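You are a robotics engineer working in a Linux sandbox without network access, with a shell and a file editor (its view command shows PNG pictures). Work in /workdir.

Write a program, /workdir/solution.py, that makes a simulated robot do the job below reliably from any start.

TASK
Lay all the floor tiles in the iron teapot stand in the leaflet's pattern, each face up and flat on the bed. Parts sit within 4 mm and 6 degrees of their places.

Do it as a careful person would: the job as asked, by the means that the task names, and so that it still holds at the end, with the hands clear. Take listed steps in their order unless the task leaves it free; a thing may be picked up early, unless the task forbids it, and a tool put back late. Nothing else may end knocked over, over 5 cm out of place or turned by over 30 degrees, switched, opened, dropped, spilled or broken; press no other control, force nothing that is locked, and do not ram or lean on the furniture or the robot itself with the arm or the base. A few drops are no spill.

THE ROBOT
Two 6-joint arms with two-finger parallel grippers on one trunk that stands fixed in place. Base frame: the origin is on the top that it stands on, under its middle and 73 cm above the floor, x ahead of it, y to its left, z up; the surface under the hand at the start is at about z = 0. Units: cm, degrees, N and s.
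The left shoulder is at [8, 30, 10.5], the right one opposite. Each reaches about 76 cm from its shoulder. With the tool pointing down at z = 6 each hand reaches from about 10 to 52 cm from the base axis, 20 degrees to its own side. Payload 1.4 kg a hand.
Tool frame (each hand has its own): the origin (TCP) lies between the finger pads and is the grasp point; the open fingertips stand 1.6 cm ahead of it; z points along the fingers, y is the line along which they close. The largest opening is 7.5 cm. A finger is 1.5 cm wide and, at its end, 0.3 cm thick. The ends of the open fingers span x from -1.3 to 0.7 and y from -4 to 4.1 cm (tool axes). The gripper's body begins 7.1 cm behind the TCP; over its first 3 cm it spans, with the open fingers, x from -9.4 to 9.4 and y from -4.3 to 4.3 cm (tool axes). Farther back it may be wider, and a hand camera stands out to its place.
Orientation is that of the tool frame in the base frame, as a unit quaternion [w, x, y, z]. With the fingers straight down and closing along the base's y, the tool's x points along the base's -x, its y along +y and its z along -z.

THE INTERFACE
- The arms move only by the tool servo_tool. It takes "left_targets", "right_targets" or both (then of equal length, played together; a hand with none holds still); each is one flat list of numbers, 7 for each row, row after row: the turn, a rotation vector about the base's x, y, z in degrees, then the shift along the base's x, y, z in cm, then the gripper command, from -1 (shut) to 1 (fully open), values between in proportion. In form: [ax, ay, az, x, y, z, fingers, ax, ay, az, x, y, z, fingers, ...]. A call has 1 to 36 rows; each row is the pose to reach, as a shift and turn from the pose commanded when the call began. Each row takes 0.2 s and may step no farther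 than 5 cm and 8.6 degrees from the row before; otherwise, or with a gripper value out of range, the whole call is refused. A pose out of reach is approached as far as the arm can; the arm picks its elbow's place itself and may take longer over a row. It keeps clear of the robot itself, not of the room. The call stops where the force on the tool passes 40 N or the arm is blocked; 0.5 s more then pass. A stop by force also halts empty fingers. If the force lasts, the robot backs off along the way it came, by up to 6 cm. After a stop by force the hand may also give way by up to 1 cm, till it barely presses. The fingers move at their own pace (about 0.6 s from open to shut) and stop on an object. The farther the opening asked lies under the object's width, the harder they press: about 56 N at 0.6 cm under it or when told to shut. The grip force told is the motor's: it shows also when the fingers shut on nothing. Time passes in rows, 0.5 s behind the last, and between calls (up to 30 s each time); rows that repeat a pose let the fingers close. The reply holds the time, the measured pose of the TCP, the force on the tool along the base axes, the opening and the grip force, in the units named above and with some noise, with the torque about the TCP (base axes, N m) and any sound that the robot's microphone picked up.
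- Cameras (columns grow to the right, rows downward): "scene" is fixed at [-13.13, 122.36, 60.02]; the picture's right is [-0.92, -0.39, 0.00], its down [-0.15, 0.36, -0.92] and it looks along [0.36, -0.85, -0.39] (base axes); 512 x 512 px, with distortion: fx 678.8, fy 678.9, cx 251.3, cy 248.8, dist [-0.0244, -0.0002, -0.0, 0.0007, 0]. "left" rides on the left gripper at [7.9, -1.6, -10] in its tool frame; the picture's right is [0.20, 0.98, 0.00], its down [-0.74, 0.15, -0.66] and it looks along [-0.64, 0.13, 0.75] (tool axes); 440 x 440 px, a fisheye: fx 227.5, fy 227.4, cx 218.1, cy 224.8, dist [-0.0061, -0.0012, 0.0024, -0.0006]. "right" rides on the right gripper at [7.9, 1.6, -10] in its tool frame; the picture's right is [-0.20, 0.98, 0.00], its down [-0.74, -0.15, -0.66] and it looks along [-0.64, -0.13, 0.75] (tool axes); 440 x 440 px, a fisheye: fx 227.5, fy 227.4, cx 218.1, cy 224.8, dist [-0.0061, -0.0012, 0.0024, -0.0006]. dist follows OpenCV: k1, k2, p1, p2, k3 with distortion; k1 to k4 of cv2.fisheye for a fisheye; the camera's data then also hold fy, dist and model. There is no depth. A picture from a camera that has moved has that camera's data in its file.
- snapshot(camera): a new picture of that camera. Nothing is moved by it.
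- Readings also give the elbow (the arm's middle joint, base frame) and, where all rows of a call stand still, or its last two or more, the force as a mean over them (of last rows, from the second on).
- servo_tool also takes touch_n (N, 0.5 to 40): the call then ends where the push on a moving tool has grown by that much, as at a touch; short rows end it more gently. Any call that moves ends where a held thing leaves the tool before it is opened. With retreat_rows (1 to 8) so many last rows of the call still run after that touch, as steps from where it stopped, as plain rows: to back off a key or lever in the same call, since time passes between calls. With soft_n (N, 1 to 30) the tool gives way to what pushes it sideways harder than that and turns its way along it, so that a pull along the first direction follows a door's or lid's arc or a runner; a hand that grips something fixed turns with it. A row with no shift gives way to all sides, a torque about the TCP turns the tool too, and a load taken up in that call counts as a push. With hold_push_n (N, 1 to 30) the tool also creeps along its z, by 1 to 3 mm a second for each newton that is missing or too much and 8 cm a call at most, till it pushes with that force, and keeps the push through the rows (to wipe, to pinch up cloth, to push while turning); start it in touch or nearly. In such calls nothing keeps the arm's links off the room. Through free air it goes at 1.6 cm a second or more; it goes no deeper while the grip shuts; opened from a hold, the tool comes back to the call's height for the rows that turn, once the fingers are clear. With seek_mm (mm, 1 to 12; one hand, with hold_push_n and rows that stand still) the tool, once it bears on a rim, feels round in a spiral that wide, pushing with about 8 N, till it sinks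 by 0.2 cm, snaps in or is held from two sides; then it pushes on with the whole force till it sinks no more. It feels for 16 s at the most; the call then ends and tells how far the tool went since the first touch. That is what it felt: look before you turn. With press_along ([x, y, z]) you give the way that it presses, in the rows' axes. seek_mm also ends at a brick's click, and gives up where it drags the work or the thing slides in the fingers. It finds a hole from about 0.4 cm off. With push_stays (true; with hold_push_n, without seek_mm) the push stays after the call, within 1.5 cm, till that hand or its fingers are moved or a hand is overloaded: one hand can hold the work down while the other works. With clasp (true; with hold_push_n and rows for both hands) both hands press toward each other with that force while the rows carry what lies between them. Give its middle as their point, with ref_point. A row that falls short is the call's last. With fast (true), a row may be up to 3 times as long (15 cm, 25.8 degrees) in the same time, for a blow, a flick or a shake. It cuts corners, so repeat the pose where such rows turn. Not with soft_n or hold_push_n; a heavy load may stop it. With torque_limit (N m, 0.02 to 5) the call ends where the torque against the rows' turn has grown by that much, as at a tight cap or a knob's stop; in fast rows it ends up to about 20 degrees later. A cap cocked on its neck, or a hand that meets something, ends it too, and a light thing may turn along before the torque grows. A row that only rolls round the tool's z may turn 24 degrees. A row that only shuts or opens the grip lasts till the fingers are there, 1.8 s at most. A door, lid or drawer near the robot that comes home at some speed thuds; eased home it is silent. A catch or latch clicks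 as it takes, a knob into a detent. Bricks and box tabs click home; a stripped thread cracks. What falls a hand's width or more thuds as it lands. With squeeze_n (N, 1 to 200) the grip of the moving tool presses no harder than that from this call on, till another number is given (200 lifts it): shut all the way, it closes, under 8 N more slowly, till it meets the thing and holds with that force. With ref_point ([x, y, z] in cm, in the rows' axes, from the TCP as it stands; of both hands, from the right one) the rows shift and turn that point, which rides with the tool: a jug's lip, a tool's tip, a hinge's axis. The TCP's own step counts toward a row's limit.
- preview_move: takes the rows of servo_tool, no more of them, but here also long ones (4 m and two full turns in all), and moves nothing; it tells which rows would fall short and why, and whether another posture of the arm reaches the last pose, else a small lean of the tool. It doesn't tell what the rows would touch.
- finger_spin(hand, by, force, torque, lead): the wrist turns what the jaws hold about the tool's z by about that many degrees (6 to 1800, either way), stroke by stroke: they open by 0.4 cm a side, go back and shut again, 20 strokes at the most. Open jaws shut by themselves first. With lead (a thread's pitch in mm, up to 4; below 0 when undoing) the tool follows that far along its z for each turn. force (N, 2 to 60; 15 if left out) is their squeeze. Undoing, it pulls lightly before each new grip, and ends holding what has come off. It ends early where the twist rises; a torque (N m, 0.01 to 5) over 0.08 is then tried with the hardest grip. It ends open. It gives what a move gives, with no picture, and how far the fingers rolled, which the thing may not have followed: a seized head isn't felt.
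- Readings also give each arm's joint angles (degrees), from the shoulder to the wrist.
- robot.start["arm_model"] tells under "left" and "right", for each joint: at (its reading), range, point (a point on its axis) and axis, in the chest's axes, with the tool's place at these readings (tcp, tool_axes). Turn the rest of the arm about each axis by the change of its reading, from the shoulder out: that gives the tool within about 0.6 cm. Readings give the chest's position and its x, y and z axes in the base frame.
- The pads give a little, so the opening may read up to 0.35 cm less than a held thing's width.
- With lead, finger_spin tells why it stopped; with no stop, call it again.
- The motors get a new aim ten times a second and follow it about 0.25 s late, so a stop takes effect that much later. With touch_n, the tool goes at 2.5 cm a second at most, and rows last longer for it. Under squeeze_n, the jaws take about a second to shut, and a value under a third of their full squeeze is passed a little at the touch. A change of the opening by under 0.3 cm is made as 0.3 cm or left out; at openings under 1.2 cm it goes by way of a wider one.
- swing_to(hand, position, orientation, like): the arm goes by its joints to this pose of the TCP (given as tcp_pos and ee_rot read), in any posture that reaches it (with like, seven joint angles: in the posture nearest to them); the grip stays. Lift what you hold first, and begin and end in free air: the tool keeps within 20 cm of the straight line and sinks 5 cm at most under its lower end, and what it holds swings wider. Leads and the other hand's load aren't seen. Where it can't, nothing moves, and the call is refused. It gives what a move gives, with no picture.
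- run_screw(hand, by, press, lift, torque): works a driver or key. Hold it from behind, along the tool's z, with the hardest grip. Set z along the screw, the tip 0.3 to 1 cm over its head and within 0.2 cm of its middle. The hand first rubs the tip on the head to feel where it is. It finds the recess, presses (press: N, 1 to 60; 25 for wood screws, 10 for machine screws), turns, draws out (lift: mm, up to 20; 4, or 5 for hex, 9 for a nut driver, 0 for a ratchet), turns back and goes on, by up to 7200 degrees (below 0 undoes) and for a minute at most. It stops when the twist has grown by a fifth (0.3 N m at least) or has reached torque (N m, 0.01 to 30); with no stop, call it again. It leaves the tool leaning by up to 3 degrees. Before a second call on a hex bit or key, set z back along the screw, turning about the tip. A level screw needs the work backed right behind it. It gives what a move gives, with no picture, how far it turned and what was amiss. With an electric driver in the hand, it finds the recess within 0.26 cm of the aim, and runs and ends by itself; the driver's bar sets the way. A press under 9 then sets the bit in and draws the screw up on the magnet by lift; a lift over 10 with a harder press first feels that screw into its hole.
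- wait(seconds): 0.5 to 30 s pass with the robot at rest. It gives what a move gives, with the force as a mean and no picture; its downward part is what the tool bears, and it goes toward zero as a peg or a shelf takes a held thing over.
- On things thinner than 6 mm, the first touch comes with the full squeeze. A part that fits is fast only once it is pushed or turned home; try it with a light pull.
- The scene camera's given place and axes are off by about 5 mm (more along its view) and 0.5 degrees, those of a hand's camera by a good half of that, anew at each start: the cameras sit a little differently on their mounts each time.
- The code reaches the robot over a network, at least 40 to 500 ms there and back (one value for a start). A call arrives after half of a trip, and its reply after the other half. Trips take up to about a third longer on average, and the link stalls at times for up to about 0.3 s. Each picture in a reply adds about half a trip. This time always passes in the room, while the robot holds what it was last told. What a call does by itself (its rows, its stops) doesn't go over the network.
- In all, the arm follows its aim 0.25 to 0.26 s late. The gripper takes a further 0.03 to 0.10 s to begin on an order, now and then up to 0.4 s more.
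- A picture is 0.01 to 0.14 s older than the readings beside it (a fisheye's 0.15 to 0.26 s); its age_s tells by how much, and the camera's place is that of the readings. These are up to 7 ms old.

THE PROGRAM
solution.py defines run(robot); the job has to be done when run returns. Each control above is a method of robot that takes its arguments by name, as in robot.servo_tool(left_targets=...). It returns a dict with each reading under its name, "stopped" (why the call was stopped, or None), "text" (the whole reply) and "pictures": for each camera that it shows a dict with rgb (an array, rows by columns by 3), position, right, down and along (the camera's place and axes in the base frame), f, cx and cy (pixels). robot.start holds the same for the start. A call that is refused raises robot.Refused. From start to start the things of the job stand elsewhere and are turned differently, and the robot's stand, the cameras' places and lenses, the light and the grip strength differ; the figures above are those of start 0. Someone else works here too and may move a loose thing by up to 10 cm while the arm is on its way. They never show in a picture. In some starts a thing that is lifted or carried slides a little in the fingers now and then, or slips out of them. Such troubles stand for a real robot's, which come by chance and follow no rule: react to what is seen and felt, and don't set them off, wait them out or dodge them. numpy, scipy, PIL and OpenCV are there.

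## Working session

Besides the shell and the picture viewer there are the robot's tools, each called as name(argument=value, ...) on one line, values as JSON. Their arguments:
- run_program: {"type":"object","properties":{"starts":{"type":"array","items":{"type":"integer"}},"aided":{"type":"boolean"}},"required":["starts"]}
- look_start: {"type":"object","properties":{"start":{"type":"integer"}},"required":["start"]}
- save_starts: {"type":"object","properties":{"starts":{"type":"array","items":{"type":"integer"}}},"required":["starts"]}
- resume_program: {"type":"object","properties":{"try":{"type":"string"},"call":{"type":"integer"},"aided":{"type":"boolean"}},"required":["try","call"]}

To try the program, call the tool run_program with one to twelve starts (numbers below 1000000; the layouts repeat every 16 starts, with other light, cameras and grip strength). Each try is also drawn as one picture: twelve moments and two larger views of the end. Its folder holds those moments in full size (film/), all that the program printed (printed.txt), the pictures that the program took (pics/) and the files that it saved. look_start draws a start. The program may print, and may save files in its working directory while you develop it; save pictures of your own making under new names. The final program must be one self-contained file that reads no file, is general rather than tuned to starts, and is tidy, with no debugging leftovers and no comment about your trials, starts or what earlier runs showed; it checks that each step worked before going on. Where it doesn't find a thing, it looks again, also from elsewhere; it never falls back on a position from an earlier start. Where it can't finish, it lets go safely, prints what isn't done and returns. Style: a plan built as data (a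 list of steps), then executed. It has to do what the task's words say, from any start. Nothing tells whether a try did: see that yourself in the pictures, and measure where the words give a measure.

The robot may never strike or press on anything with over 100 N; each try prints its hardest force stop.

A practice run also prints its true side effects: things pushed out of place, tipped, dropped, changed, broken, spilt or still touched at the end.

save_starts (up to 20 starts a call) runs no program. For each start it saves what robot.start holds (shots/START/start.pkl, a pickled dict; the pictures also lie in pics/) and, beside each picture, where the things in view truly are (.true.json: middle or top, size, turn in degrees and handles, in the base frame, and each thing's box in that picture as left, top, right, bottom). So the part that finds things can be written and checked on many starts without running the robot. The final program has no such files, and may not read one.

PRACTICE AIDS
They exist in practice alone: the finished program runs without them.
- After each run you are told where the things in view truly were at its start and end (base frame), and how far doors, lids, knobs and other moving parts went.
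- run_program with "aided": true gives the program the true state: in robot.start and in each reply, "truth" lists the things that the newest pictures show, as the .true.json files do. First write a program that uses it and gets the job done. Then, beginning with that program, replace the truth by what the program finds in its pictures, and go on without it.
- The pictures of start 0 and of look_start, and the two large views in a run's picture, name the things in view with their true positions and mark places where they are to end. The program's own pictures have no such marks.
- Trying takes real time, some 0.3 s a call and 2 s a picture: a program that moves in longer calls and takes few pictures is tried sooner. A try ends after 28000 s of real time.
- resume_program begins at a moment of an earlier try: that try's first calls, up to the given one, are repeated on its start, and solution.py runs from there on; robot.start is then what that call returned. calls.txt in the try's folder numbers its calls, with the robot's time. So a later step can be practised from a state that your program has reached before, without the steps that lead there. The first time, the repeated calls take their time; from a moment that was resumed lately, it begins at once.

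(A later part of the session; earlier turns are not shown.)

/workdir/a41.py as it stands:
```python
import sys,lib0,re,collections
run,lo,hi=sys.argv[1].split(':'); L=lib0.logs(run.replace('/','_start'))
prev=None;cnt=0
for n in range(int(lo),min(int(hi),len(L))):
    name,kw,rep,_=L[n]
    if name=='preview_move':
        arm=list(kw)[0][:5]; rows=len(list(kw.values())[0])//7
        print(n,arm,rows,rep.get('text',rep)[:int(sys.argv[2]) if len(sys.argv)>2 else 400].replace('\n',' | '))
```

```bash
cd /workdir && cat src/60_motion.py
```

```text
# ------------------------------------------------------------------------------------ moving

TRAVEL_HEIGHT, BY_FOOT = 5.2, 15
ELBOW_ROOM = 29.3  # what a folded arm needs to turn round
DETOURS = [(34, 6), (26, 6), (21, 7), (18.5, 12), (26, 16)]  # the wrist's reach, the tips' height
# The arm as chains of balls: link, first and last centre in the link's frame, radius.
BALLS = [(0, (0, 0, 0), (0, 0, 26.4), 4.0), (1, (-5.8, 0, 1.4), (0, 0, 25.2), 3.8),
         (2, (0, -0.7, 0), (0, 0.7, 0), 3.6), (3, (0, 0, 0), (-6.6, 0, 0), 3.5),
         (4, (4.5, 0, 15), (4.5, 0, 11), 3.5), (4, (-7.8, -1.6, 11.2), (-7.8, 1.6, 11.2), 1.8),
         (4, (-1, 3, 9.6), (8.2, 3, 9.6), 1.4), (4, (-1, -3, 9.6), (8.2, -3, 9.6), 1.4)]


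def chain(first, last, radius):
    """Rows of centre and radius of balls that overlap along a line."""
    centres = np.linspace(first, last, int(norm(np.subtract(last, first)) / radius) + 2)
    return np.c_[centres, np.full(len(centres), radius)]


TRUNK = np.vstack([chain(*POLE, 2.5), chain((0, 0, 4), (0, 0, 8), 4.0), [0, 0, 1, 5.4],
                   *(chain((6, y, 1), (6, y, 6), 4.2) for y in (30, -30)),
                   *(chain((6, y - 7, 1), (6, y + 7, 1), 4.9) for y in (30, -30))])


def above(arm, hand):
    """The pose over this one in which a hand travels; higher far out, where the arm sags."""
    out = (hand[:3, 3] - arm.base) * [1, 1, 0]
    far = max(0, norm(out) - 42)
    return shift(max(TRAVEL_HEIGHT + 0.06 * far - hand[2, 3], 2) * Z - 0.025 * far * unit(out)) @ hand


class Mover:
    """Moves the hands to true poses, clear of everything that is known."""

    def __init__(self, world):
        self.world = world

    def other(self, arm):
        return next(other for other in self.world.arms if other is not arm)

    def joints_for(self, arm, target):
        """The joint angles that truly bring a hand to the pose, or None."""
        q = arm.solve(target)
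        for _ in range(3):
            if not np.isnan(q).any():
                q = arm.solve(target @ inv(self.world.hand(arm, q)) @ arm.hand(q))
        return q if within_range(q) else None

    def balls(self, arm, q):
        links = self.world.links(arm, q)
        return np.vstack([chain(*apply(links[link], np.array(ends)), radius)
                          for link, *ends, radius in BALLS])

    def gauge(self, arm, ignore=(), from_robot=0.0):
        """A function of joint angles and opening that tells how much room the arm has to spare."""
        world, other = self.world, self.other(arm)
        round_ones = np.vstack([TRUNK, self.balls(other, other.parked) + [0, 0, 0, 1.1]])
        round_ones[:, 3] += from_robot
        solids = [(np.array([[0, 0, 1, 0]]), 0.1)]
        load = [apply(inv(world.hand(arm)) @ world.pose(tile), tile.kind.corners)
                for tile in world.tiles if tile.bearer is arm and tile not in ignore]
        for thing in world.things:
            if thing not in ignore and thing.bearer is not arm:
                shapes = STAND_SOLIDS if thing.kind is STAND else [thing.kind.solid]
                solids += [(planes @ inv(world.pose(thing)), 0.15) for planes in shapes]
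        if world.leaflet is not None:
            bases = apply(inv(world.leaflet), np.array([arm.base, other.base]))
            wall = np.array([[0, -1, 0, max(*LEAFLET[:, 1], *bases[:, 1] + ELBOW_ROOM)]])
            solids += [(planes @ inv(world.leaflet), 0.6) for planes in (faces(LEAFLET), wall)]

        def room(q, opening):
            if q is None:
                return -np.inf
            cuts = np.hstack([finger_cuts(opening, side) for side in (1, -1)])
            tips = np.vstack([*cuts, *(cuts[1:] + cuts[:-1]) / 2, *load])
            tips, own = apply(world.hand(arm, q), tips), self.balls(arm, q)
            balls = np.vstack([own[4:] + [0, 0, 0, 0.7], np.c_[tips, 0 * tips[:, 0]]])
            centres, radii = balls[:, :3], balls[:, 3]
            by_robot = (norm(round_ones[:, None, :3] - centres, axis=2) - round_ones[:, 3:] - radii).min()
            by_things = min((outside(planes, centres) - radii).min() - margin for planes, margin in solids)
            by_upper_arm = norm(tips[:, None] - own[:6, :3], axis=2).min() - 6
            return min(by_robot, 2 * by_robot, by_things, by_upper_arm, 2 * arm.own_room(q))
        return room

    def sweep(self, arm, start, end):
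        """Joint angles along the way between two postures, the fingertips changing height evenly."""
        way = np.linspace(start, end, int(abs(end - start).sum() / (2.5 * DEG)) + 2)
        heights = np.array([arm.hand(q)[2, 3] for q in way])
        humps = heights - np.linspace(heights[0], heights[-1], len(way))
        return np.array([q + self.by_shoulder(arm, q, hump) for q, hump in zip(way, humps)])

    def follow(self, arm, way):
        """Plays as few of these closely spaced postures as the limit on a row allows."""
        rows, hands = [arm.aim], [arm.hand(q) for q in way]
        for hand, ahead in zip(hands, hands[1:]):
            step = untwist(inv(rows[-1]) @ ahead)
            if norm(step[:3]) > 3.5 or norm(step[3:]) > 8 * DEG:
                rows.append(hand)
        arm.play(rows[1:] + [hands[-1]] * 3)

    @staticmethod
    def stopovers(arm, q):
        """Postures that lead to q from nearer the arm's foot."""
        hand, out = arm.hand(q), (arm.hand(q)[:3, 3] - arm.base) * [1, 1, 0]
        return [*(arm.posture(q[0], reach, up, roll=q[5]) for reach, up in DETOURS),
                *(arm.solve(shift(min(reach - norm(out), 0) * (unit(out) - 0.3 * Z)) @ hand)
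                  for reach in (50, 46))]

    def ways(self, arm, start, end):
        """Ways between two postures: by the joints, by stopovers, and lastly in a straight line."""
        for stops in [(), *filter(within_range, zip(self.stopovers(arm, start), self.stopovers(arm, end)))]:
            yield np.vstack([self.sweep(arm, *ends) for ends in zip([start, *stops], [*stops, end])])
        straight = [arm.solve(hand) for hand in between(arm.hand(start), arm.hand(end), 1.0, 2.5 * DEG)]
        if within_range(straight):
            yield np.array(straight)

    def routes(self, arm, end):
        """The ways to a posture that have room: the simplest first, the tight ones last."""
        start, gauge, tight = arm.commanded(), self.gauge(arm), {}

        def room(q):
            return gauge(q + stiction(q) * SHOULDER, min(max(arm.grip, arm.opening), OPEN))
        enough = min(0.3, room(start) - 0.3, room(end) - 0.3)
        for way in self.ways(arm, start, end):
            least = min(map(room, way))
            if least >= enough:
                yield way
            elif least >= -0.5:
                tight[-least] = way
        yield from map(tight.get, sorted(tight))

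    def gets_to(self, arm, opening, *hands):
        """Whether a hand can come down to the first of these poses and pass through the others.

        The other arm is parked and the fingers are set to the opening, for the robot to judge by.
        """
        self.park(self.other(arm))
        if arm.grip != opening:
            arm.set_fingers(opening)
        try:
            end, *onward = (self.reach(arm, hand) for hand in (above(arm, hands[0]), *hands))
        except NoWay:
            return False
        onward = [*rocking(onward[0])[:2], *onward]
        return not all(arm.balks_at(way, *onward) for way in islice(self.routes(arm, end), 2))

    def swing(self, arm, end):
        for way in self.routes(arm, end):
            if not arm.balks_at(way):
                return self.follow(arm, way)
        raise NoWay(f"the {arm.name} arm has no free way")

    def reach(self, arm, target):
        q = self.joints_for(arm, target)
        if q is None:
            raise NoWay(f"a pose is out of the {arm.name} arm's reach")
        return q

    def travel(self, arm, target):
        """Brings a hand to a pose in free air, with the other arm out of the way."""
        self.park(self.other(arm))
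        self.swing(arm, self.reach(arm, target))

    def park(self, arm):
        if not arm.is_parked:
            self.rise(arm)
            try:
                self.swing(arm, arm.parked)
            except NoWay:
                self.regain(arm)
                self.swing(arm, arm.parked)

    def find_aim(self, arm, q):
        """Learns where the motors really aim, from where the hand comes to rest in free air."""
        for _ in range(2):
            arm.rock(q)
            arm.aim, arm.adrift = arm.hand(arm.joints), False

    def regain(self, arm):
        """Takes charge again of an arm that fell short of its aim or is boxed in."""
        if arm.overbent:  # its elbow has snapped through the straight
            q = np.maximum(arm.commanded(), JOINT_LOW + 6 * DEG * np.eye(6)[2])
            arm.find_way(q + self.by_shoulder(arm, q, arm.hand(q)[2, 3] - 12))
        ahead = arm.posture(0, 28, 12)
        try:
            self.swing(arm, ahead)
        except NoWay:
            arm.find_way(ahead)
        self.find_aim(arm, ahead)

    def glide(self, arm, end, pace=1.0):
        """Moves the commanded pose straight to its end, by the pace in each row."""
        arm.play(between(arm.aim, end, pace, 5 * DEG) + [end] * 2)

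    def trail(self, arm, way):
        """Follows joint angles closely, by leading each moving joint by what it will trail."""
        lead = 0.8 * stiction(arm.joints) * np.clip((way[-1] - arm.joints) / (0.3 * DEG), -1, 1)
        arm.play([arm.hand(q + lead) for q in [*way, way[-1]]])

    def by_shoulder(self, arm, q, down):
        """The turn of the shoulder that lowers a hand by so much."""
        return SHOULDER * down / (apart(arm.hand(q), shift(arm.base)) - SHOULDER_OUT)

    def lowered(self, arm, q, down):
        """The posture with the hand so much lower: by the shoulder alone, unless close to its foot."""
        hand = arm.hand(q)
        if apart(hand, shift(arm.base)) < BY_FOOT:
            return arm.solve(shift(-down * Z) @ hand)
        return q + self.by_shoulder(arm, q, down)

    def sink(self, arm, down):
        """Lowers a hand till it is borne. Friction holds the joints that take no part in this."""
        q = arm.commanded() + stiction(arm.joints) * SHOULDER
        arm.play([arm.hand(self.lowered(arm, q, part)) for part in np.linspace(0, down, 5)])
        for _ in range(5):
            before = arm.joints[1]
            q[1] = before + 1.3 * stiction(q)[1] + 0.45 * DEG
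            arm.play([arm.hand(q)])
            if arm.joints[1] - before < 0.15 * DEG:
                return

    def alight(self, arm, target):
        """Sets a hand, or what it holds, gently down on the table."""
        q = self.lowered(arm, self.reach(arm, target), -1.6)
        self.glide(arm, arm.hand(q))
        arm.rock(q)
        self.sink(arm, 2.2)
        arm.play([arm.hand(arm.joints - 0.1 * stiction(arm.joints) * SHOULDER)])

    def unload(self, arm):
        """Raises a hand just off what bears it."""
        start, q = arm.joints, arm.commanded()
        for lead in np.arange(0.7, 2.0, 0.13):
            q[1] = (start - lead * stiction(start) - self.by_shoulder(arm, start, 0.2))[1]
            arm.play([arm.hand(q)])
            if (arm.hand(arm.joints) - arm.hand(start))[2, 3] > 0.2:
                return

    def slide(self, arm, frame, goal):
        """Moves a frame that rides with a hand sideways to its goal; friction holds the height."""
        q, riding = arm.joints, inv(self.world.hand(arm)) @ frame

        def miss(change):
            return flatten(inv(goal) @ self.world.hand(arm, arm.joints + change @ SIDEWAYS) @ riding)
        for gain in (1.0, 0.8, 0.8):
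            left = miss(np.zeros(3))
            if norm(left * [1, 1, 4]) < 0.05:
                return
            q = q - gain * solve(slope(miss, 3), left) @ SIDEWAYS
            arm.rock(q, (1, 0, 0, 1, 1, 1))

    def shove(self, arm, stroke):
        """Moves a hand along a stroke against something heavy, leading it by ever more."""
        start, along = self.world.hand(arm), unit(stroke)
        for _ in range(35):
            gone = (self.world.hand(arm) - start)[:3, 3] @ along
            if gone > norm(stroke) or apart(arm.aim, arm.hand(arm.joints)) > 12:
                return
            q = self.reach(arm, shift((gone + 0.6) * along - 0.03 * Z) @ start)
            arm.play([arm.hand(arm.commanded() + q - arm.joints)])

    def lift_off(self, arm):
        """Lifts a hand, at first by the shoulder alone, to the height at which it travels."""
        q = self.joints_for(arm, above(arm, self.world.hand(arm)))
        start = arm.joints - stiction(arm.joints) * SHOULDER
        arm.play([arm.hand(self.lowered(arm, start, -up)) for up in (0, 0, 0.3, 0.6, 0.9, 1.2, 1.2)])
        self.glide(arm, arm.hand(start - self.by_shoulder(arm, start, 4.5) if q is None
                                 else q - stiction(q) * SHOULDER))

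    def rise(self, arm):
        """Lifts a hand if it is low. One that has fallen short may first have to step aside."""
        hand = self.world.hand(arm)
        if hand[2, 3] > TRAVEL_HEIGHT - 0.7:
            return
        if arm.adrift and arm.balks_at([self.lowered(arm, arm.joints, -2)]):
            room = self.gauge(arm, self.world.tiles)
            steps = [self.joints_for(arm, shift([x, y, 1]) @ hand) for x, y in product((1.2, -1.2), repeat=2)]
            self.glide(arm, arm.hand(max(arm.joints, *steps, key=lambda q: room(q, arm.opening))))
        self.lift_off(arm)

    def settle(self, arm, q, across, up, limit=0.55):
        """Brings a hand to rest within these distances of a posture, if friction allows."""
        self.glide(arm, arm.hand(q))
        miss = np.zeros(6)
        for leniency in np.linspace(1, 2, 8):
            arm.rock(q)
            before, miss = miss, untwist(inv(arm.aim) @ arm.hand(arm.joints))
            if min(norm(before[:3]), norm(miss[:3])) > limit:
                arm.adrift = True
                raise Trouble(f"the {arm.name} hand doesn't get to its place")
            arm.aim = arm.aim @ twist(miss * 0.7 / max(1, norm(miss[:3]) / 0.5))
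            if norm(miss[:2]) < leniency * across and abs(miss[2]) < leniency * up:
                return
```

```bash
cd /workdir && awk '$1>=770 && $1<=900' runs/040_start227/trace.txt | cut -c1-190; sed -n '785,850p' runs/040_start227/calls.txt | tr '\n' ';' ; python3 a41.py 040/227:790:850 200
```

```text
 770   take [ 0.04 -0.02  0.05 -0.21 -0.04  0.15] open 4.96
 773   check_hold [-0.15 -0.1   2.5   1.29  0.74] slip [-0.    0.    0.   -0.02  0.01 -0.01]
 777   check_hold [-0.44 -0.13  1.81  1.05 -0.01] slip [-0.   -0.    0.   -0.01  0.01 -0.  ]
 777   hover goal [-0.34  0.01  1.2   0.    0.  ]
 782   sink ['[-0.25  0.32  0.08  2.45  0.15] lag [-0.08  2.07  0.38 -0.49 -0.02  0.1 ]']
 783   check_hold [-0.3   0.25  0.08  2.31  0.01] slip [-0.   -0.    0.01 -0.   -0.01 -0.02]
 787   unload ['[-0.37  0.07  0.21  1.8  -0.11] lag [-0.06 -1.29  0.5  -0.3  -0.02 -0.  ]']
 789   slide ['[-0.01 -0.    0.29  1.82 -0.04] lag [-0.03  0.03 -0.01 -0.03 -0.22  0.03]']
 790   check_hold [-0.07  0.04  0.28  1.87 -0.06] slip [-0.01 -0.    0.01  0.   -0.02 -0.03]
 795   let_go [-0.1   0.04  0.    0.02  0.16]
 795 take red flower [37.11 16.53 44.45] left 180 0
 798 !! lay the red flower at (-7.2, 0): the left arm has no free way
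 801   find_stand stand [ 39.77 -15.61 139.63]
 803 take red flower [37.11 16.53 44.45] left 180 0
 803 !! lay the red flower at (-7.2, 0): the left arm has no free way
 806   find_stand stand [ 39.77 -15.61 139.64]
 808 take red flower [37.11 16.53 44.45] left 180 -12
 808 !! lay the red flower at (-7.2, 0): the left arm has no free way
 811   find_stand stand [ 39.77 -15.61 139.64]
 813 take red flower [37.11 16.53 44.45] left 180 -12
 813 !! lay the red flower at (-7.2, 0): the left arm has no free way
 816   find_stand stand [ 39.77 -15.62 139.64]
 818 take red flower [37.11 16.53 44.45] left 180 -35
 818 !! lay the red flower at (-7.2, 0): the left arm has no free way
 821   find_stand stand [ 39.77 -15.62 139.64]
 823 take red flower [37.11 16.53 44.45] left 180 -25
 823 !! lay the red flower at (-7.2, 0): the left arm has no free way
 826   find_stand stand [ 39.77 -15.62 139.63]
 828 take red flower [37.11 16.53 44.45] left 180 -25
 828 !! lay the red flower at (-7.2, 0): the left arm has no free way
 831   find_stand stand [ 39.77 -15.62 139.63]
 833 take red flower [37.11 16.53 44.45] left 0 35
 833 !! lay the red flower at (-7.2, 0): the left arm has no free way
 836   find_stand stand [ 39.77 -15.62 139.63]
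 838 take red flower [37.11 16.53 44.45] left 270 35
 838 !! lay the red flower at (-7.2, 0): the left arm has no free way
 841   find_stand stand [ 39.77 -15.62 139.63]
 843 take red flower [37.11 16.53 44.45] right 0 35
 853   sink []
 858   take [-0.03 -0.06  0.24 -0.09 -0.13  0.2 ] open 4.96
 858 set_aside [22.5   0.92 44.45]
 865   sink ['[16.45 -1.2  -1.37  0.3  39.94] lag [ 0.2   1.64 -0.26 -0.34  0.34  0.18]']
 871   let_go 
 871 take red flower [22.35  0.65 44.69] right 0 0
 883   take [-0.01 -0.01 -0.06 -0.11  0.01  0.49] open 4.94
 886   check_hold [ 0.4  -0.02  3.3   0.53  1.  ] slip [ 0.   -0.    0.   -0.01  0.08 -0.01]
 891   check_hold [ 0.08 -0.18  1.73  1.04  0.02] slip [ 0.   -0.01  0.    0.01  0.1   0.  ]
 894   check_hold [ 0.03 -0.09  1.82  0.98  0.05] slip [ 0.   -0.01  0.    0.01  0.13 -0.01]
 894   hover goal [ 0.1 -0.   1.2  0.   0. ]
 899   sink ['[0.29 0.21 0.06 1.62 0.04] lag [ 0.01  2.13 -0.23  0.14  0.02  0.02]']
 900   check_hold [0.28 0.23 0.06 1.6  0.01] slip [ 0.   -0.01  0.    0.03  0.13 -0.04]
785 1690.5 s servo_tool;786 1691.3 s servo_tool;787 1692.1 s servo_tool;788 1698.4 s servo_tool;789 1704.6 s servo_tool;790 1704.7 s snapshot;791 1706.3 s servo_tool;792 1708.3 s servo_tool;793 1709.8 s servo_tool;794 1711.0 s servo_tool;795 1711.1 s snapshot;796 1714.4 s servo_tool;797 1714.7 s preview_move;798 1718.5 s servo_tool;799 1720.4 s preview_move;800 1724.7 s servo_tool;801 1724.8 s snapshot;802 1725.4 s preview_move;803 1729.7 s servo_tool;804 1733.6 s preview_move;805 1737.8 s servo_tool;806 1737.9 s snapshot;807 1738.7 s preview_move;808 1743.0 s servo_tool;809 1746.0 s preview_move;810 1750.2 s servo_tool;811 1750.3 s snapshot;812 1751.2 s preview_move;813 1755.4 s servo_tool;814 1758.4 s preview_move;815 1762.6 s servo_tool;816 1762.7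 s snapshot;817 1763.4 s preview_move;818 1767.7 s servo_tool;819 1771.0 s preview_move;820 1775.2 s servo_tool;821 1775.3 s snapshot;822 1776.2 s preview_move;823 1780.4 s servo_tool;824 1784.4 s preview_move;825 1788.6 s servo_tool;826 1788.7 s snapshot;827 1789.7 s preview_move;828 1793.9 s servo_tool;829 1796.9 s preview_move;830 1801.1 s servo_tool;831 1801.2 s snapshot;832 1802.0 s preview_move;833 1806.3 s servo_tool;834 1810.5 s preview_move;835 1814.7 s servo_tool;836 1814.8 s snapshot;837 1815.5 s preview_move;838 1819.7 s servo_tool;839 1823.1 s preview_move;840 1827.3 s servo_tool;841 1827.5 s snapshot;842 1828.1 s preview_move;843 1832.3 s servo_tool;844 1834.6 s preview_move;845 1842.5 s servo_tool;846 1844.1 s servo_tool;847 1844.2 s snapshot;848 1846.0 s servo_tool;849 1846.2 s preview_move;850 1848.0 s servo_tool;797 right 23 every row is in reach
799 right 23 every row is in reach
802 right 23 every row is in reach
804 right 23 every row is in reach
807 right 23 every row is in reach
809 right 23 every row is in reach
812 right 23 every row is in reach
814 right 23 every row is in reach
817 right 23 every row is in reach
819 right 23 every row is in reach
822 right 23 every row is in reach
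824 right 23 every row is in reach
827 right 23 every row is in reach
829 right 23 every row is in reach
832 right 23 every row is in reach
834 right 23 every row is in reach
837 right 23 every row is in reach
839 right 23 every row is in reach
842 right 23 every row is in reach
844 right 22 every row is in reach
849 right 6 every row is in reach
```

```bash
cd /workdir && awk '$1>=610 && $1<=830' runs/040_start233/trace.txt | cut -c1-170
```

```text
 614   let_go [-0.03  0.07  0.    0.02  0.21]
 619 take red flower [ 13.13 -41.64  23.79] right 0 -25
 629   sink []
 632 !! lay the red flower at (-7.2, 0): the fingers missed a red flower
 640   find_stand stand [ 36.33 -23.27 100.45]
 645 take red flower [ 13.77 -40.42  41.48] right 270 -25
 648 !! lay the red flower at (-7.2, 0): no room for the fingers at a red flower
 654   find_stand stand [ 36.33 -23.27 100.43]
 659 take red flower [ 13.36 -40.37  41.54] right 270 -25
 662 !! lay the red flower at (-7.2, 0): no room for the fingers at a red flower
 668   find_stand stand [ 36.33 -23.27 100.42]
 672 take red flower [ 13.35 -40.38  41.42] right 270 -35
 681   sink []
 685 !! lay the red flower at (-7.2, 0): the right arm stopped: stopped in row 4 (right hand): the held thing left the tool; the commanded pose is now the measured one
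 691   find_stand stand [ 36.33 -23.26 100.43]
 691 set_aside [ 27.76 -40.35 103.4 ]
 702   sink ['[ -8.05  12.38  -2.57   4.48 -42.06] lag [-0.1   0.99  0.04 -0.17 -0.59 -0.13]']
 708 confirm red flower [  26.94  -40.58 -166.54]
 711   confirm GONE
 711 !! lay the red flower at (-7.2, 0): a red flower doesn't lie where it was set down
 714   find_stand stand [ 36.33 -23.27 100.44]
 714 search_near [ 26.94 -40.58   1.2 ]
 729 confirm red flower [ 13.5  -40.08  41.57]
 732   confirm red flower [ 13.5  -40.1   41.65]
 736 take red flower [ 13.5  -40.1   41.65] right 270 -35
 749   sink []
 754 !! lay the red flower at (-7.2, 0): the right arm stopped: stopped in row 5 (right hand): the held thing left the tool; the commanded pose is now the measured one
 758   find_stand stand [ 36.32 -23.27 100.41]
 758 set_aside [ 20.26 -10.35 103.01]
 765   sink ['[  8.13  13.63  -1.54   0.85 -42.13] lag [ 0.12  1.25  0.32 -1.02 -0.45  0.51]']
 771 confirm red flower [ 20.17 -10.54  13.21]
 774   confirm GONE
 774 !! lay the red flower at (-7.2, 0): a red flower doesn't lie where it was set down
 777   find_stand stand [ 36.33 -23.28 100.39]
 777 search_near [ 20.17 -10.54   1.2 ]
 792   best_pose red flower merit 0.00 [ 34.18 -15.54  78.1 ] z 1.81 tilt 18
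 792   best_pose red flower on its face merit 0.00 [ 32.57 -14.54  95.46] z 0.50 tilt 29
 792   best_pose red flower on its edge merit 0.73 [ 33.94 -14.74 142.38] z -1.19 tilt 3
 792   enter red flower on its edge [ 33.94 -14.74 142.38] z -1.2 tilt 3 back 1 0.269 0.280
 794 rescue red flower on its edge [ 33.94 -14.74 142.38]
 805   sink []
 809   unload []
 812   slide []
 815   nudge True [ 1.31  1.7  -0.  ]
 815 search_near [ 20.17 -10.54   1.2 ]
```

```bash
cd /workdir && awk '$1>=815 && $1<=930' runs/040_start233/trace.txt | cut -c1-170; cat src/55_fallen.py; python3 a27.py 040/233:676:712
```

```text
 815   nudge True [ 1.31  1.7  -0.  ]
 815 search_near [ 20.17 -10.54   1.2 ]
 835 take red flower [ 13.89 -40.39  41.24] right 270 -25
 848   sink []
 853   take [-0.06 -1.27 -0.   -7.21  0.94  0.03] open 4.96
 853 set_aside [ 25.26 -42.85  41.24]
 860   sink ['[ -9.73  14.29  -1.28   1.4  -14.51] lag [ 0.04  1.59  1.28 -1.52  0.87  0.11]']
 866   let_go 
 866 take red flower [ 25.39 -42.69 130.91] right 270 0
 877   take [-0.04  0.09 -0.   -0.1   0.67  0.37] open 4.96
 880   check_hold [0.14 0.19 3.04 0.38 1.39] slip [ 0.01 -0.   -0.    0.03  0.02 -0.05]
 887   check_hold [ 0.36 -0.15  1.82  0.93  0.11] slip [ 0.01  0.   -0.    0.09  0.05 -0.04]
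 892   check_hold [ 0.31 -0.18  1.84  1.28  0.06] slip [ 0.01  0.   -0.    0.1   0.06 -0.07]
 892   hover goal [ 0.32 -0.08  1.2   0.    0.  ]
 895   sink ['[0.42 0.19 0.53 1.45 0.07] lag [ 0.    1.9   0.03 -0.17  0.02  0.03]']
 896   check_hold [0.43 0.17 0.54 1.42 0.07] slip [ 0.01  0.   -0.    0.11  0.07 -0.08]
 901   unload ['[0.45 0.07 0.83 0.74 0.16] lag [-0.08 -1.07 -0.07 -0.02  0.    0.03]']
 904   slide ['[-0.09 -0.03  0.8   0.32 -0.13] lag [ 0.   -0.05  0.02 -0.05  0.11 -0.14]']
 905   check_hold [-0.07 -0.02  0.8   0.33 -0.08] slip [ 0.01  0.   -0.    0.12  0.08 -0.07]
 910   let_go [-0.07  0.05  0.    0.02 -0.13]
 926 take large triangle [  11.83  -14.64 -148.94] right 180 0


# ------------------------------------------------------------------------------------ fallen tiles

VIEW_SPREAD = np.diag(doubts(0.04, 0.04, 0.2, 0.2) ** 2)
LEAST_MERIT = 0.72


class Seeker:
    """Makes out a tile that may lie at any height and slant, in pictures from several sides."""

    def __init__(self, world, tile, views):
        self.world, self.tile, self.kind, self.views = world, tile, tile.kind, views
        alike = [other for other in world.tiles
                 if other is not tile and self.kind.colour in (BEIGE, other.kind.colour)]
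        self.clues = []  # for each picture: where it has the tile's colour, edges and a clear view
        for view in views:
            change = norm(np.dstack(np.gradient(blur(view.rgb, 0.8), axis=(0, 1))), axis=2)
            colour = view.coloured(self.kind) * (0.6 + 0.4 * world.unexplained(view, alike))
            layers = np.dstack([colour, change / (change + 8), view.clear])
            self.clues.append(np.float32(layers * view.clear[..., None]))

    def likeness(self, points, clues):
        """How well the points fall on the tile's colour and on edges, in the pictures that show them."""
        sums = sum(sample(clue, view.pixels(points), cv2.INTER_LINEAR) for view, clue in zip(self.views, clues))
        return sums[..., :2].mean(-2) / (sums[..., 2:].mean(-2) + 0.5)

    def scores(self, frames, clues):
        top, border = (points @ frames[:, :3, :3].transpose(0, 2, 1) + frames[:, None, :3, 3]
                       for points in (self.kind.top[::3], self.kind.border))
        return self.likeness(top, clues)[:, 0] * (0.2 + self.likeness(border, clues)[:, 1])

    def guesses(self, point):
        """Poses round a point that suit the pictures: drawn at random, then bettered step by step."""
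        kind, random = self.kind, np.random.default_rng(0)
        spots = random.uniform([-11, -11, 0], [11, 11, BED + THICK], (30000, 3)) + point * [1, 1, 0]
        odds = self.likeness(spots[:, None] + kind.height * Z, self.clues)[:, 0] ** 6 + 1e-9
        frames = np.array([level(x, y, random.uniform(0, kind.period), z)
                           for x, y, z in random.choice(spots, 3000, p=odds / odds.sum(dtype=float))])
        slants = np.minimum(1 / np.ptp(kind.outline, axis=0)[::-1], 0.36 / kind.height)
        play = np.r_[1, 1, 1, slants, 1 / kind.radius]
        for step, count in zip(np.geomspace(0.6, 0.1, 8), np.geomspace(60, 8, 8).astype(int)):
            clues = [blur(clue, 5 * step) for clue in self.clues]
            frames = frames[np.argsort(-self.scores(frames, clues))[:count]]
            changes = np.array([ORIGIN, *map(twist, random.normal(0, step * play, (1500 // count, 6)))])
            frames = np.array([frame @ changes[self.scores(frame @ changes, clues).argmax()] for frame in frames])
        return [(frame, np.diag((0.2 * play) ** 2)) for frame in frames]

    def refine(self, frame, spread):
        """Fits the tile to one picture after the other: its mean support, pose and spread."""
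        world, kind, supports = self.world, self.kind, []
        for view, clue in zip(self.views, self.clues):
            blockers = world.blockers(view, self.tile, frame)
            if view.shows(apply(inv(view.camera) @ frame, kind.top)).mean() < 0.4:
                continue
            seen = view.fit(kind.edges, inv(view.camera) @ frame, spread + VIEW_SPREAD, blockers, kind.inset)
            if seen:
                top = apply(seen.pose, kind.top)
                right = view.shows(top, blockers) & (sample(clue, view.lens.project(top))[:, 0] > 0)
                supports.append(seen.support * min(1, 1.25 * right.sum() / (view.shows(top).sum() + 1)))
                if supports[-1] > 0.5:
                    frame, spread = view.camera @ seen.pose, inv(inv(spread) + 0.1 * seen.curvature)
            else:
                supports.append(0)
        return sum(supports) / max(len(supports), len(self.views) / 2), frame, spread

    def levelled(self, frame):
        """The pose in which the tile would rest level there, on the table or on the bed."""
        inside = outside(faces(placed(STAND_INSIDE, self.world.pose(self.world.stand))), frame[:2, 3]) < 0
        return level(*flatten(frame @ shift(self.kind.height * Z)), BED * inside)

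    def rests(self, frame):
        return self.kind.lies_flat(frame, self.levelled(frame)[2, 3])

    def merit(self, support, frame):
        """What speaks for a pose: more where it is level, nothing where it is sunk in something."""
        corners = apply(frame, self.kind.corners)
        core = np.vstack([(corners + corners.mean(0)) / 2, corners.mean(0)])
        taken = any(outside(other.kind.solid @ inv(self.world.pose(other)), core).min() < -0.15
                    for other in self.world.tiles if other is not self.tile)
        return 0 if taken or core[:, 2].min() < -0.15 else support + 0.06 * self.rests(frame)

    def best_pose(self, point, *expected):
        """The merit and the pose that the pictures bear out best."""
        def ranked(guesses):
            fits = [self.refine(*self.refine(*guess)[1:]) for guess in guesses]
            return sorted(((self.merit(support, frame), frame) for support, frame, _ in fits), key=itemgetter(0))
        fits = ranked(self.guesses(point))
        expected += tuple(self.levelled(frame) for _, frame in fits[-3:])
        return max(fits + ranked((frame, np.diag((2 * SET_DOWN) ** 2)) for frame in expected), key=itemgetter(0))

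    def unlike_back(self, frame, side):
        """How far the warmth of one face of a tile on its edge is from that of a tile's back."""
        kind, warmths, weights = self.kind, [(self.kind.tone[1] + BACK_TONE[1]) / 2], [0.002]
        spots = np.vstack([kind.top * [0.8, 0, up] for up in (0.35, 0.55, 0.75)]) + side * THICK / 2 * Y
        for view in self.views:
            seen = inv(view.camera) @ frame
            shown = view.shows(apply(seen, spots), self.world.blockers(view, self.tile, frame))
            warmths += [*sample(view.tone, view.lens.project(apply(seen, spots)))[:, 1]]
            weights += [*shown * max(0, -side * seen[:3, 1] @ unit(seen[:3, 3])) ** 2 / len(spots)]
        return abs(np.average(warmths, weights=weights) - BACK_TONE[1])

    def enter(self, frame):
        """Adds the tile to what is known: as laid if it has fallen into a free place."""
        world, tile, flat = self.world, self.tile, self.levelled(frame)
        world.put(tile, frame, ASKEW)
        if self.rests(frame):
            in_place = any(is_near(flat, world.goal(tile, slot.pose), 1.5, 60 / self.kind.radius)
                           for slot in PATTERN if slot.kind is self.kind and not world.tile_in(slot))
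            world.put(tile, flat, SET_DOWN, world.stand if in_place else None)
        if self.kind.height > THICK:
            tile.back = min((1, -1), key=lambda side: self.unlike_back(frame, side))
        tile.trust, tile.nearest = 3, CLOSE_UP
        world.things.append(tile)

    def check_flat(self):
        """Makes sure that a laid tile doesn't ride on the rim or on a neighbour."""
        expected = self.world.pose(self.tile)
        merit, frame = self.best_pose(expected[:3, 3], expected)
        if merit > LEAST_MERIT and apply(frame, self.kind.corners)[:, 2].max() > BED + THICK + 0.4:
            self.world.put(self.tile, frame, ASKEW)
            raise Trouble(f"a {self.kind.name} doesn't lie flat")


def seek(world, kind, views, point):
    """Looks for a missing tile round a point, whichever way up it lies."""
    seekers = [Seeker(world, world.new_thing(way), views) for way in (kind, *kind.overturned())]
    merit, frame, seeker = max(((*seeker.best_pose(point), seeker) for seeker in seekers), key=itemgetter(0))
    if merit > LEAST_MERIT:
        seeker.enter(frame)

040/233
676 at [ 13.62 -40.22   5.43] lean 33.7/34.9 cmd-at [-0.2 -0.   0. ] open 6.61 F [-2.6, 2.5, -0.5]
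678 at [ 13.74 -40.37   3.11] lean 33.7/34.9 cmd-at [-0.3  0.2 -0.4] open 6.61 F [-0.2, -0.4, 1.7]
679 at [ 13.52 -40.3    2.74] lean 34.4/34.9 cmd-at [-0.1  0.1 -0.1] open 6.61 F [-1.0, 0.7, -1.2]
680 at [ 13.6  -40.35   0.91] lean 34.9/35.8 cmd-at [-0.2  0.3 -0.6] open 6.61 F [-0.6, 0.2, 1.9]
681 at [ 13.22 -39.89   1.65] lean 37.1/38.8 cmd-at [-0.1  0.1  0.3] open 6.61 F [-1.8, 2.6, -0.2]
682 at [ 13.22 -39.85   1.83] lean 37.3/36.9 cmd-at [0.1 0.1 0.1] open 6.61 F [0.0, -0.8, -1.8]
683 at [ 13.24 -39.86   1.86] lean 37.1/36.9 cmd-at [0.1 0.1 0.1] open 4.93 F [2.9, -1.6, -0.4]
685 at [ 13.31 -39.91   2.27] lean 36.1/36.1 cmd-at [0.1 0.1 1.2] open 3.74 F [-1.2, -0.1, -2.5]
686 at [ 13.24 -39.93   2.29] lean 36.2/36.1 cmd-at [ 0.1  0.  -0. ] open 2.26 F [-1.9, 1.1, 0.5]
687 at [ 13.18 -39.86   3.18] lean 36.2/35.3 cmd-at [ 0.1 -0.2  0.5] open 0.0 F [0.0, 0.6, -2.3]
688 at [ 13.1  -39.76   4.93] lean 36.1/35.3 cmd-at [ 0.2 -0.2  0.5] open 0.0 F [-0.2, 0.4, -2.2]
690 at [ 38.65 -22.77   7.34] lean 0.4/0.1 cmd-at [ 0.6  0.2 -0.3] open 0.0 F [-3.9, -0.8, -1.4]
693 at [ 27.86 -39.97   5.32] lean 35.8/36.9 cmd-at [-0.1 -0.3 -0.2] open 0.0 F [1.0, 1.7, 1.6]
695 at [ 28.67 -40.22   3.34] lean 36.5/37.4 cmd-at [-0.2 -0.4 -0.2] open 0.0 F [0.3, 1.8, 1.7]
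696 at [ 28.29 -40.58   2.97] lean 37.1/37.4 cmd-at [ 0.2 -0.1  0.2] open 0.0 F [-1.5, -0.4, 0.1]
697 at [ 27.51 -40.74   1.33] lean 36.6/36.9 cmd-at [ 0.1 -0.1 -0.1] open 0.0 F [-1.1, -0.1, 0.7]
698 at [ 27.38 -40.74   1.06] lean 36.6/36.9 cmd-at [ 0.1 -0.1 -0. ] open 0.0 F [-0.9, -0.3, 0.9]
699 at [ 27.24 -40.79   0.83] lean 36.6/36.9 cmd-at [ 0.1 -0.  -0.1] open 0.0 F [-1.6, 0.0, 0.4]
700 at [ 27.22 -40.81   0.66] lean 36.7/36.9 cmd-at [-0.  -0.  -0.1] open 0.0 F [-3.3, 2.0, 4.6]
701 at [ 27.2  -40.88   0.64] lean 37.1/36.9 cmd-at [-0.1  0.  -0.3] open 0.0 F [-2.5, 0.8, 2.7]
702 at [ 27.18 -40.95   0.64] lean 37.5/36.9 cmd-at [-0.2  0.1 -0.5] open 0.0 F [-3.1, 2.8, 5.9]
703 at [ 27.2  -40.93   0.65] lean 37.5/37.5 cmd-at [-0. -0.  0.] open 0.0 F [0.0, 1.1, 1.9]
704 at [ 27.02 -41.01   0.7 ] lean 37.7/37.5 cmd-at [ 0.2  0.1 -0. ] open 0.61 F [0.4, 0.6, 0.7]
705 at [ 27.56 -40.89   1.7 ] lean 37.6/37.7 cmd-at [ 0.1 -0.   0.2] open 0.61 F [2.4, 0.4, -0.9]
706 at [ 26.64 -41.01   4.92] lean 37.7/37.7 cmd-at [0.4 0.  0.5] open 0.61 F [-1.2, -0.6, -3.3]
707 at [ 26.63 -41.02   4.92] lean 37.7/37.7 cmd-at [0.4 0.  0.5] open 7.51 F [-1.4, -0.4, -2.4]
710 at [ 29.32 -41.93   8.1 ] lean 0.8/0.1 cmd-at [0.3 0.1 0.1] open 7.51 F [-3.3, 2.5, -2.2]
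```

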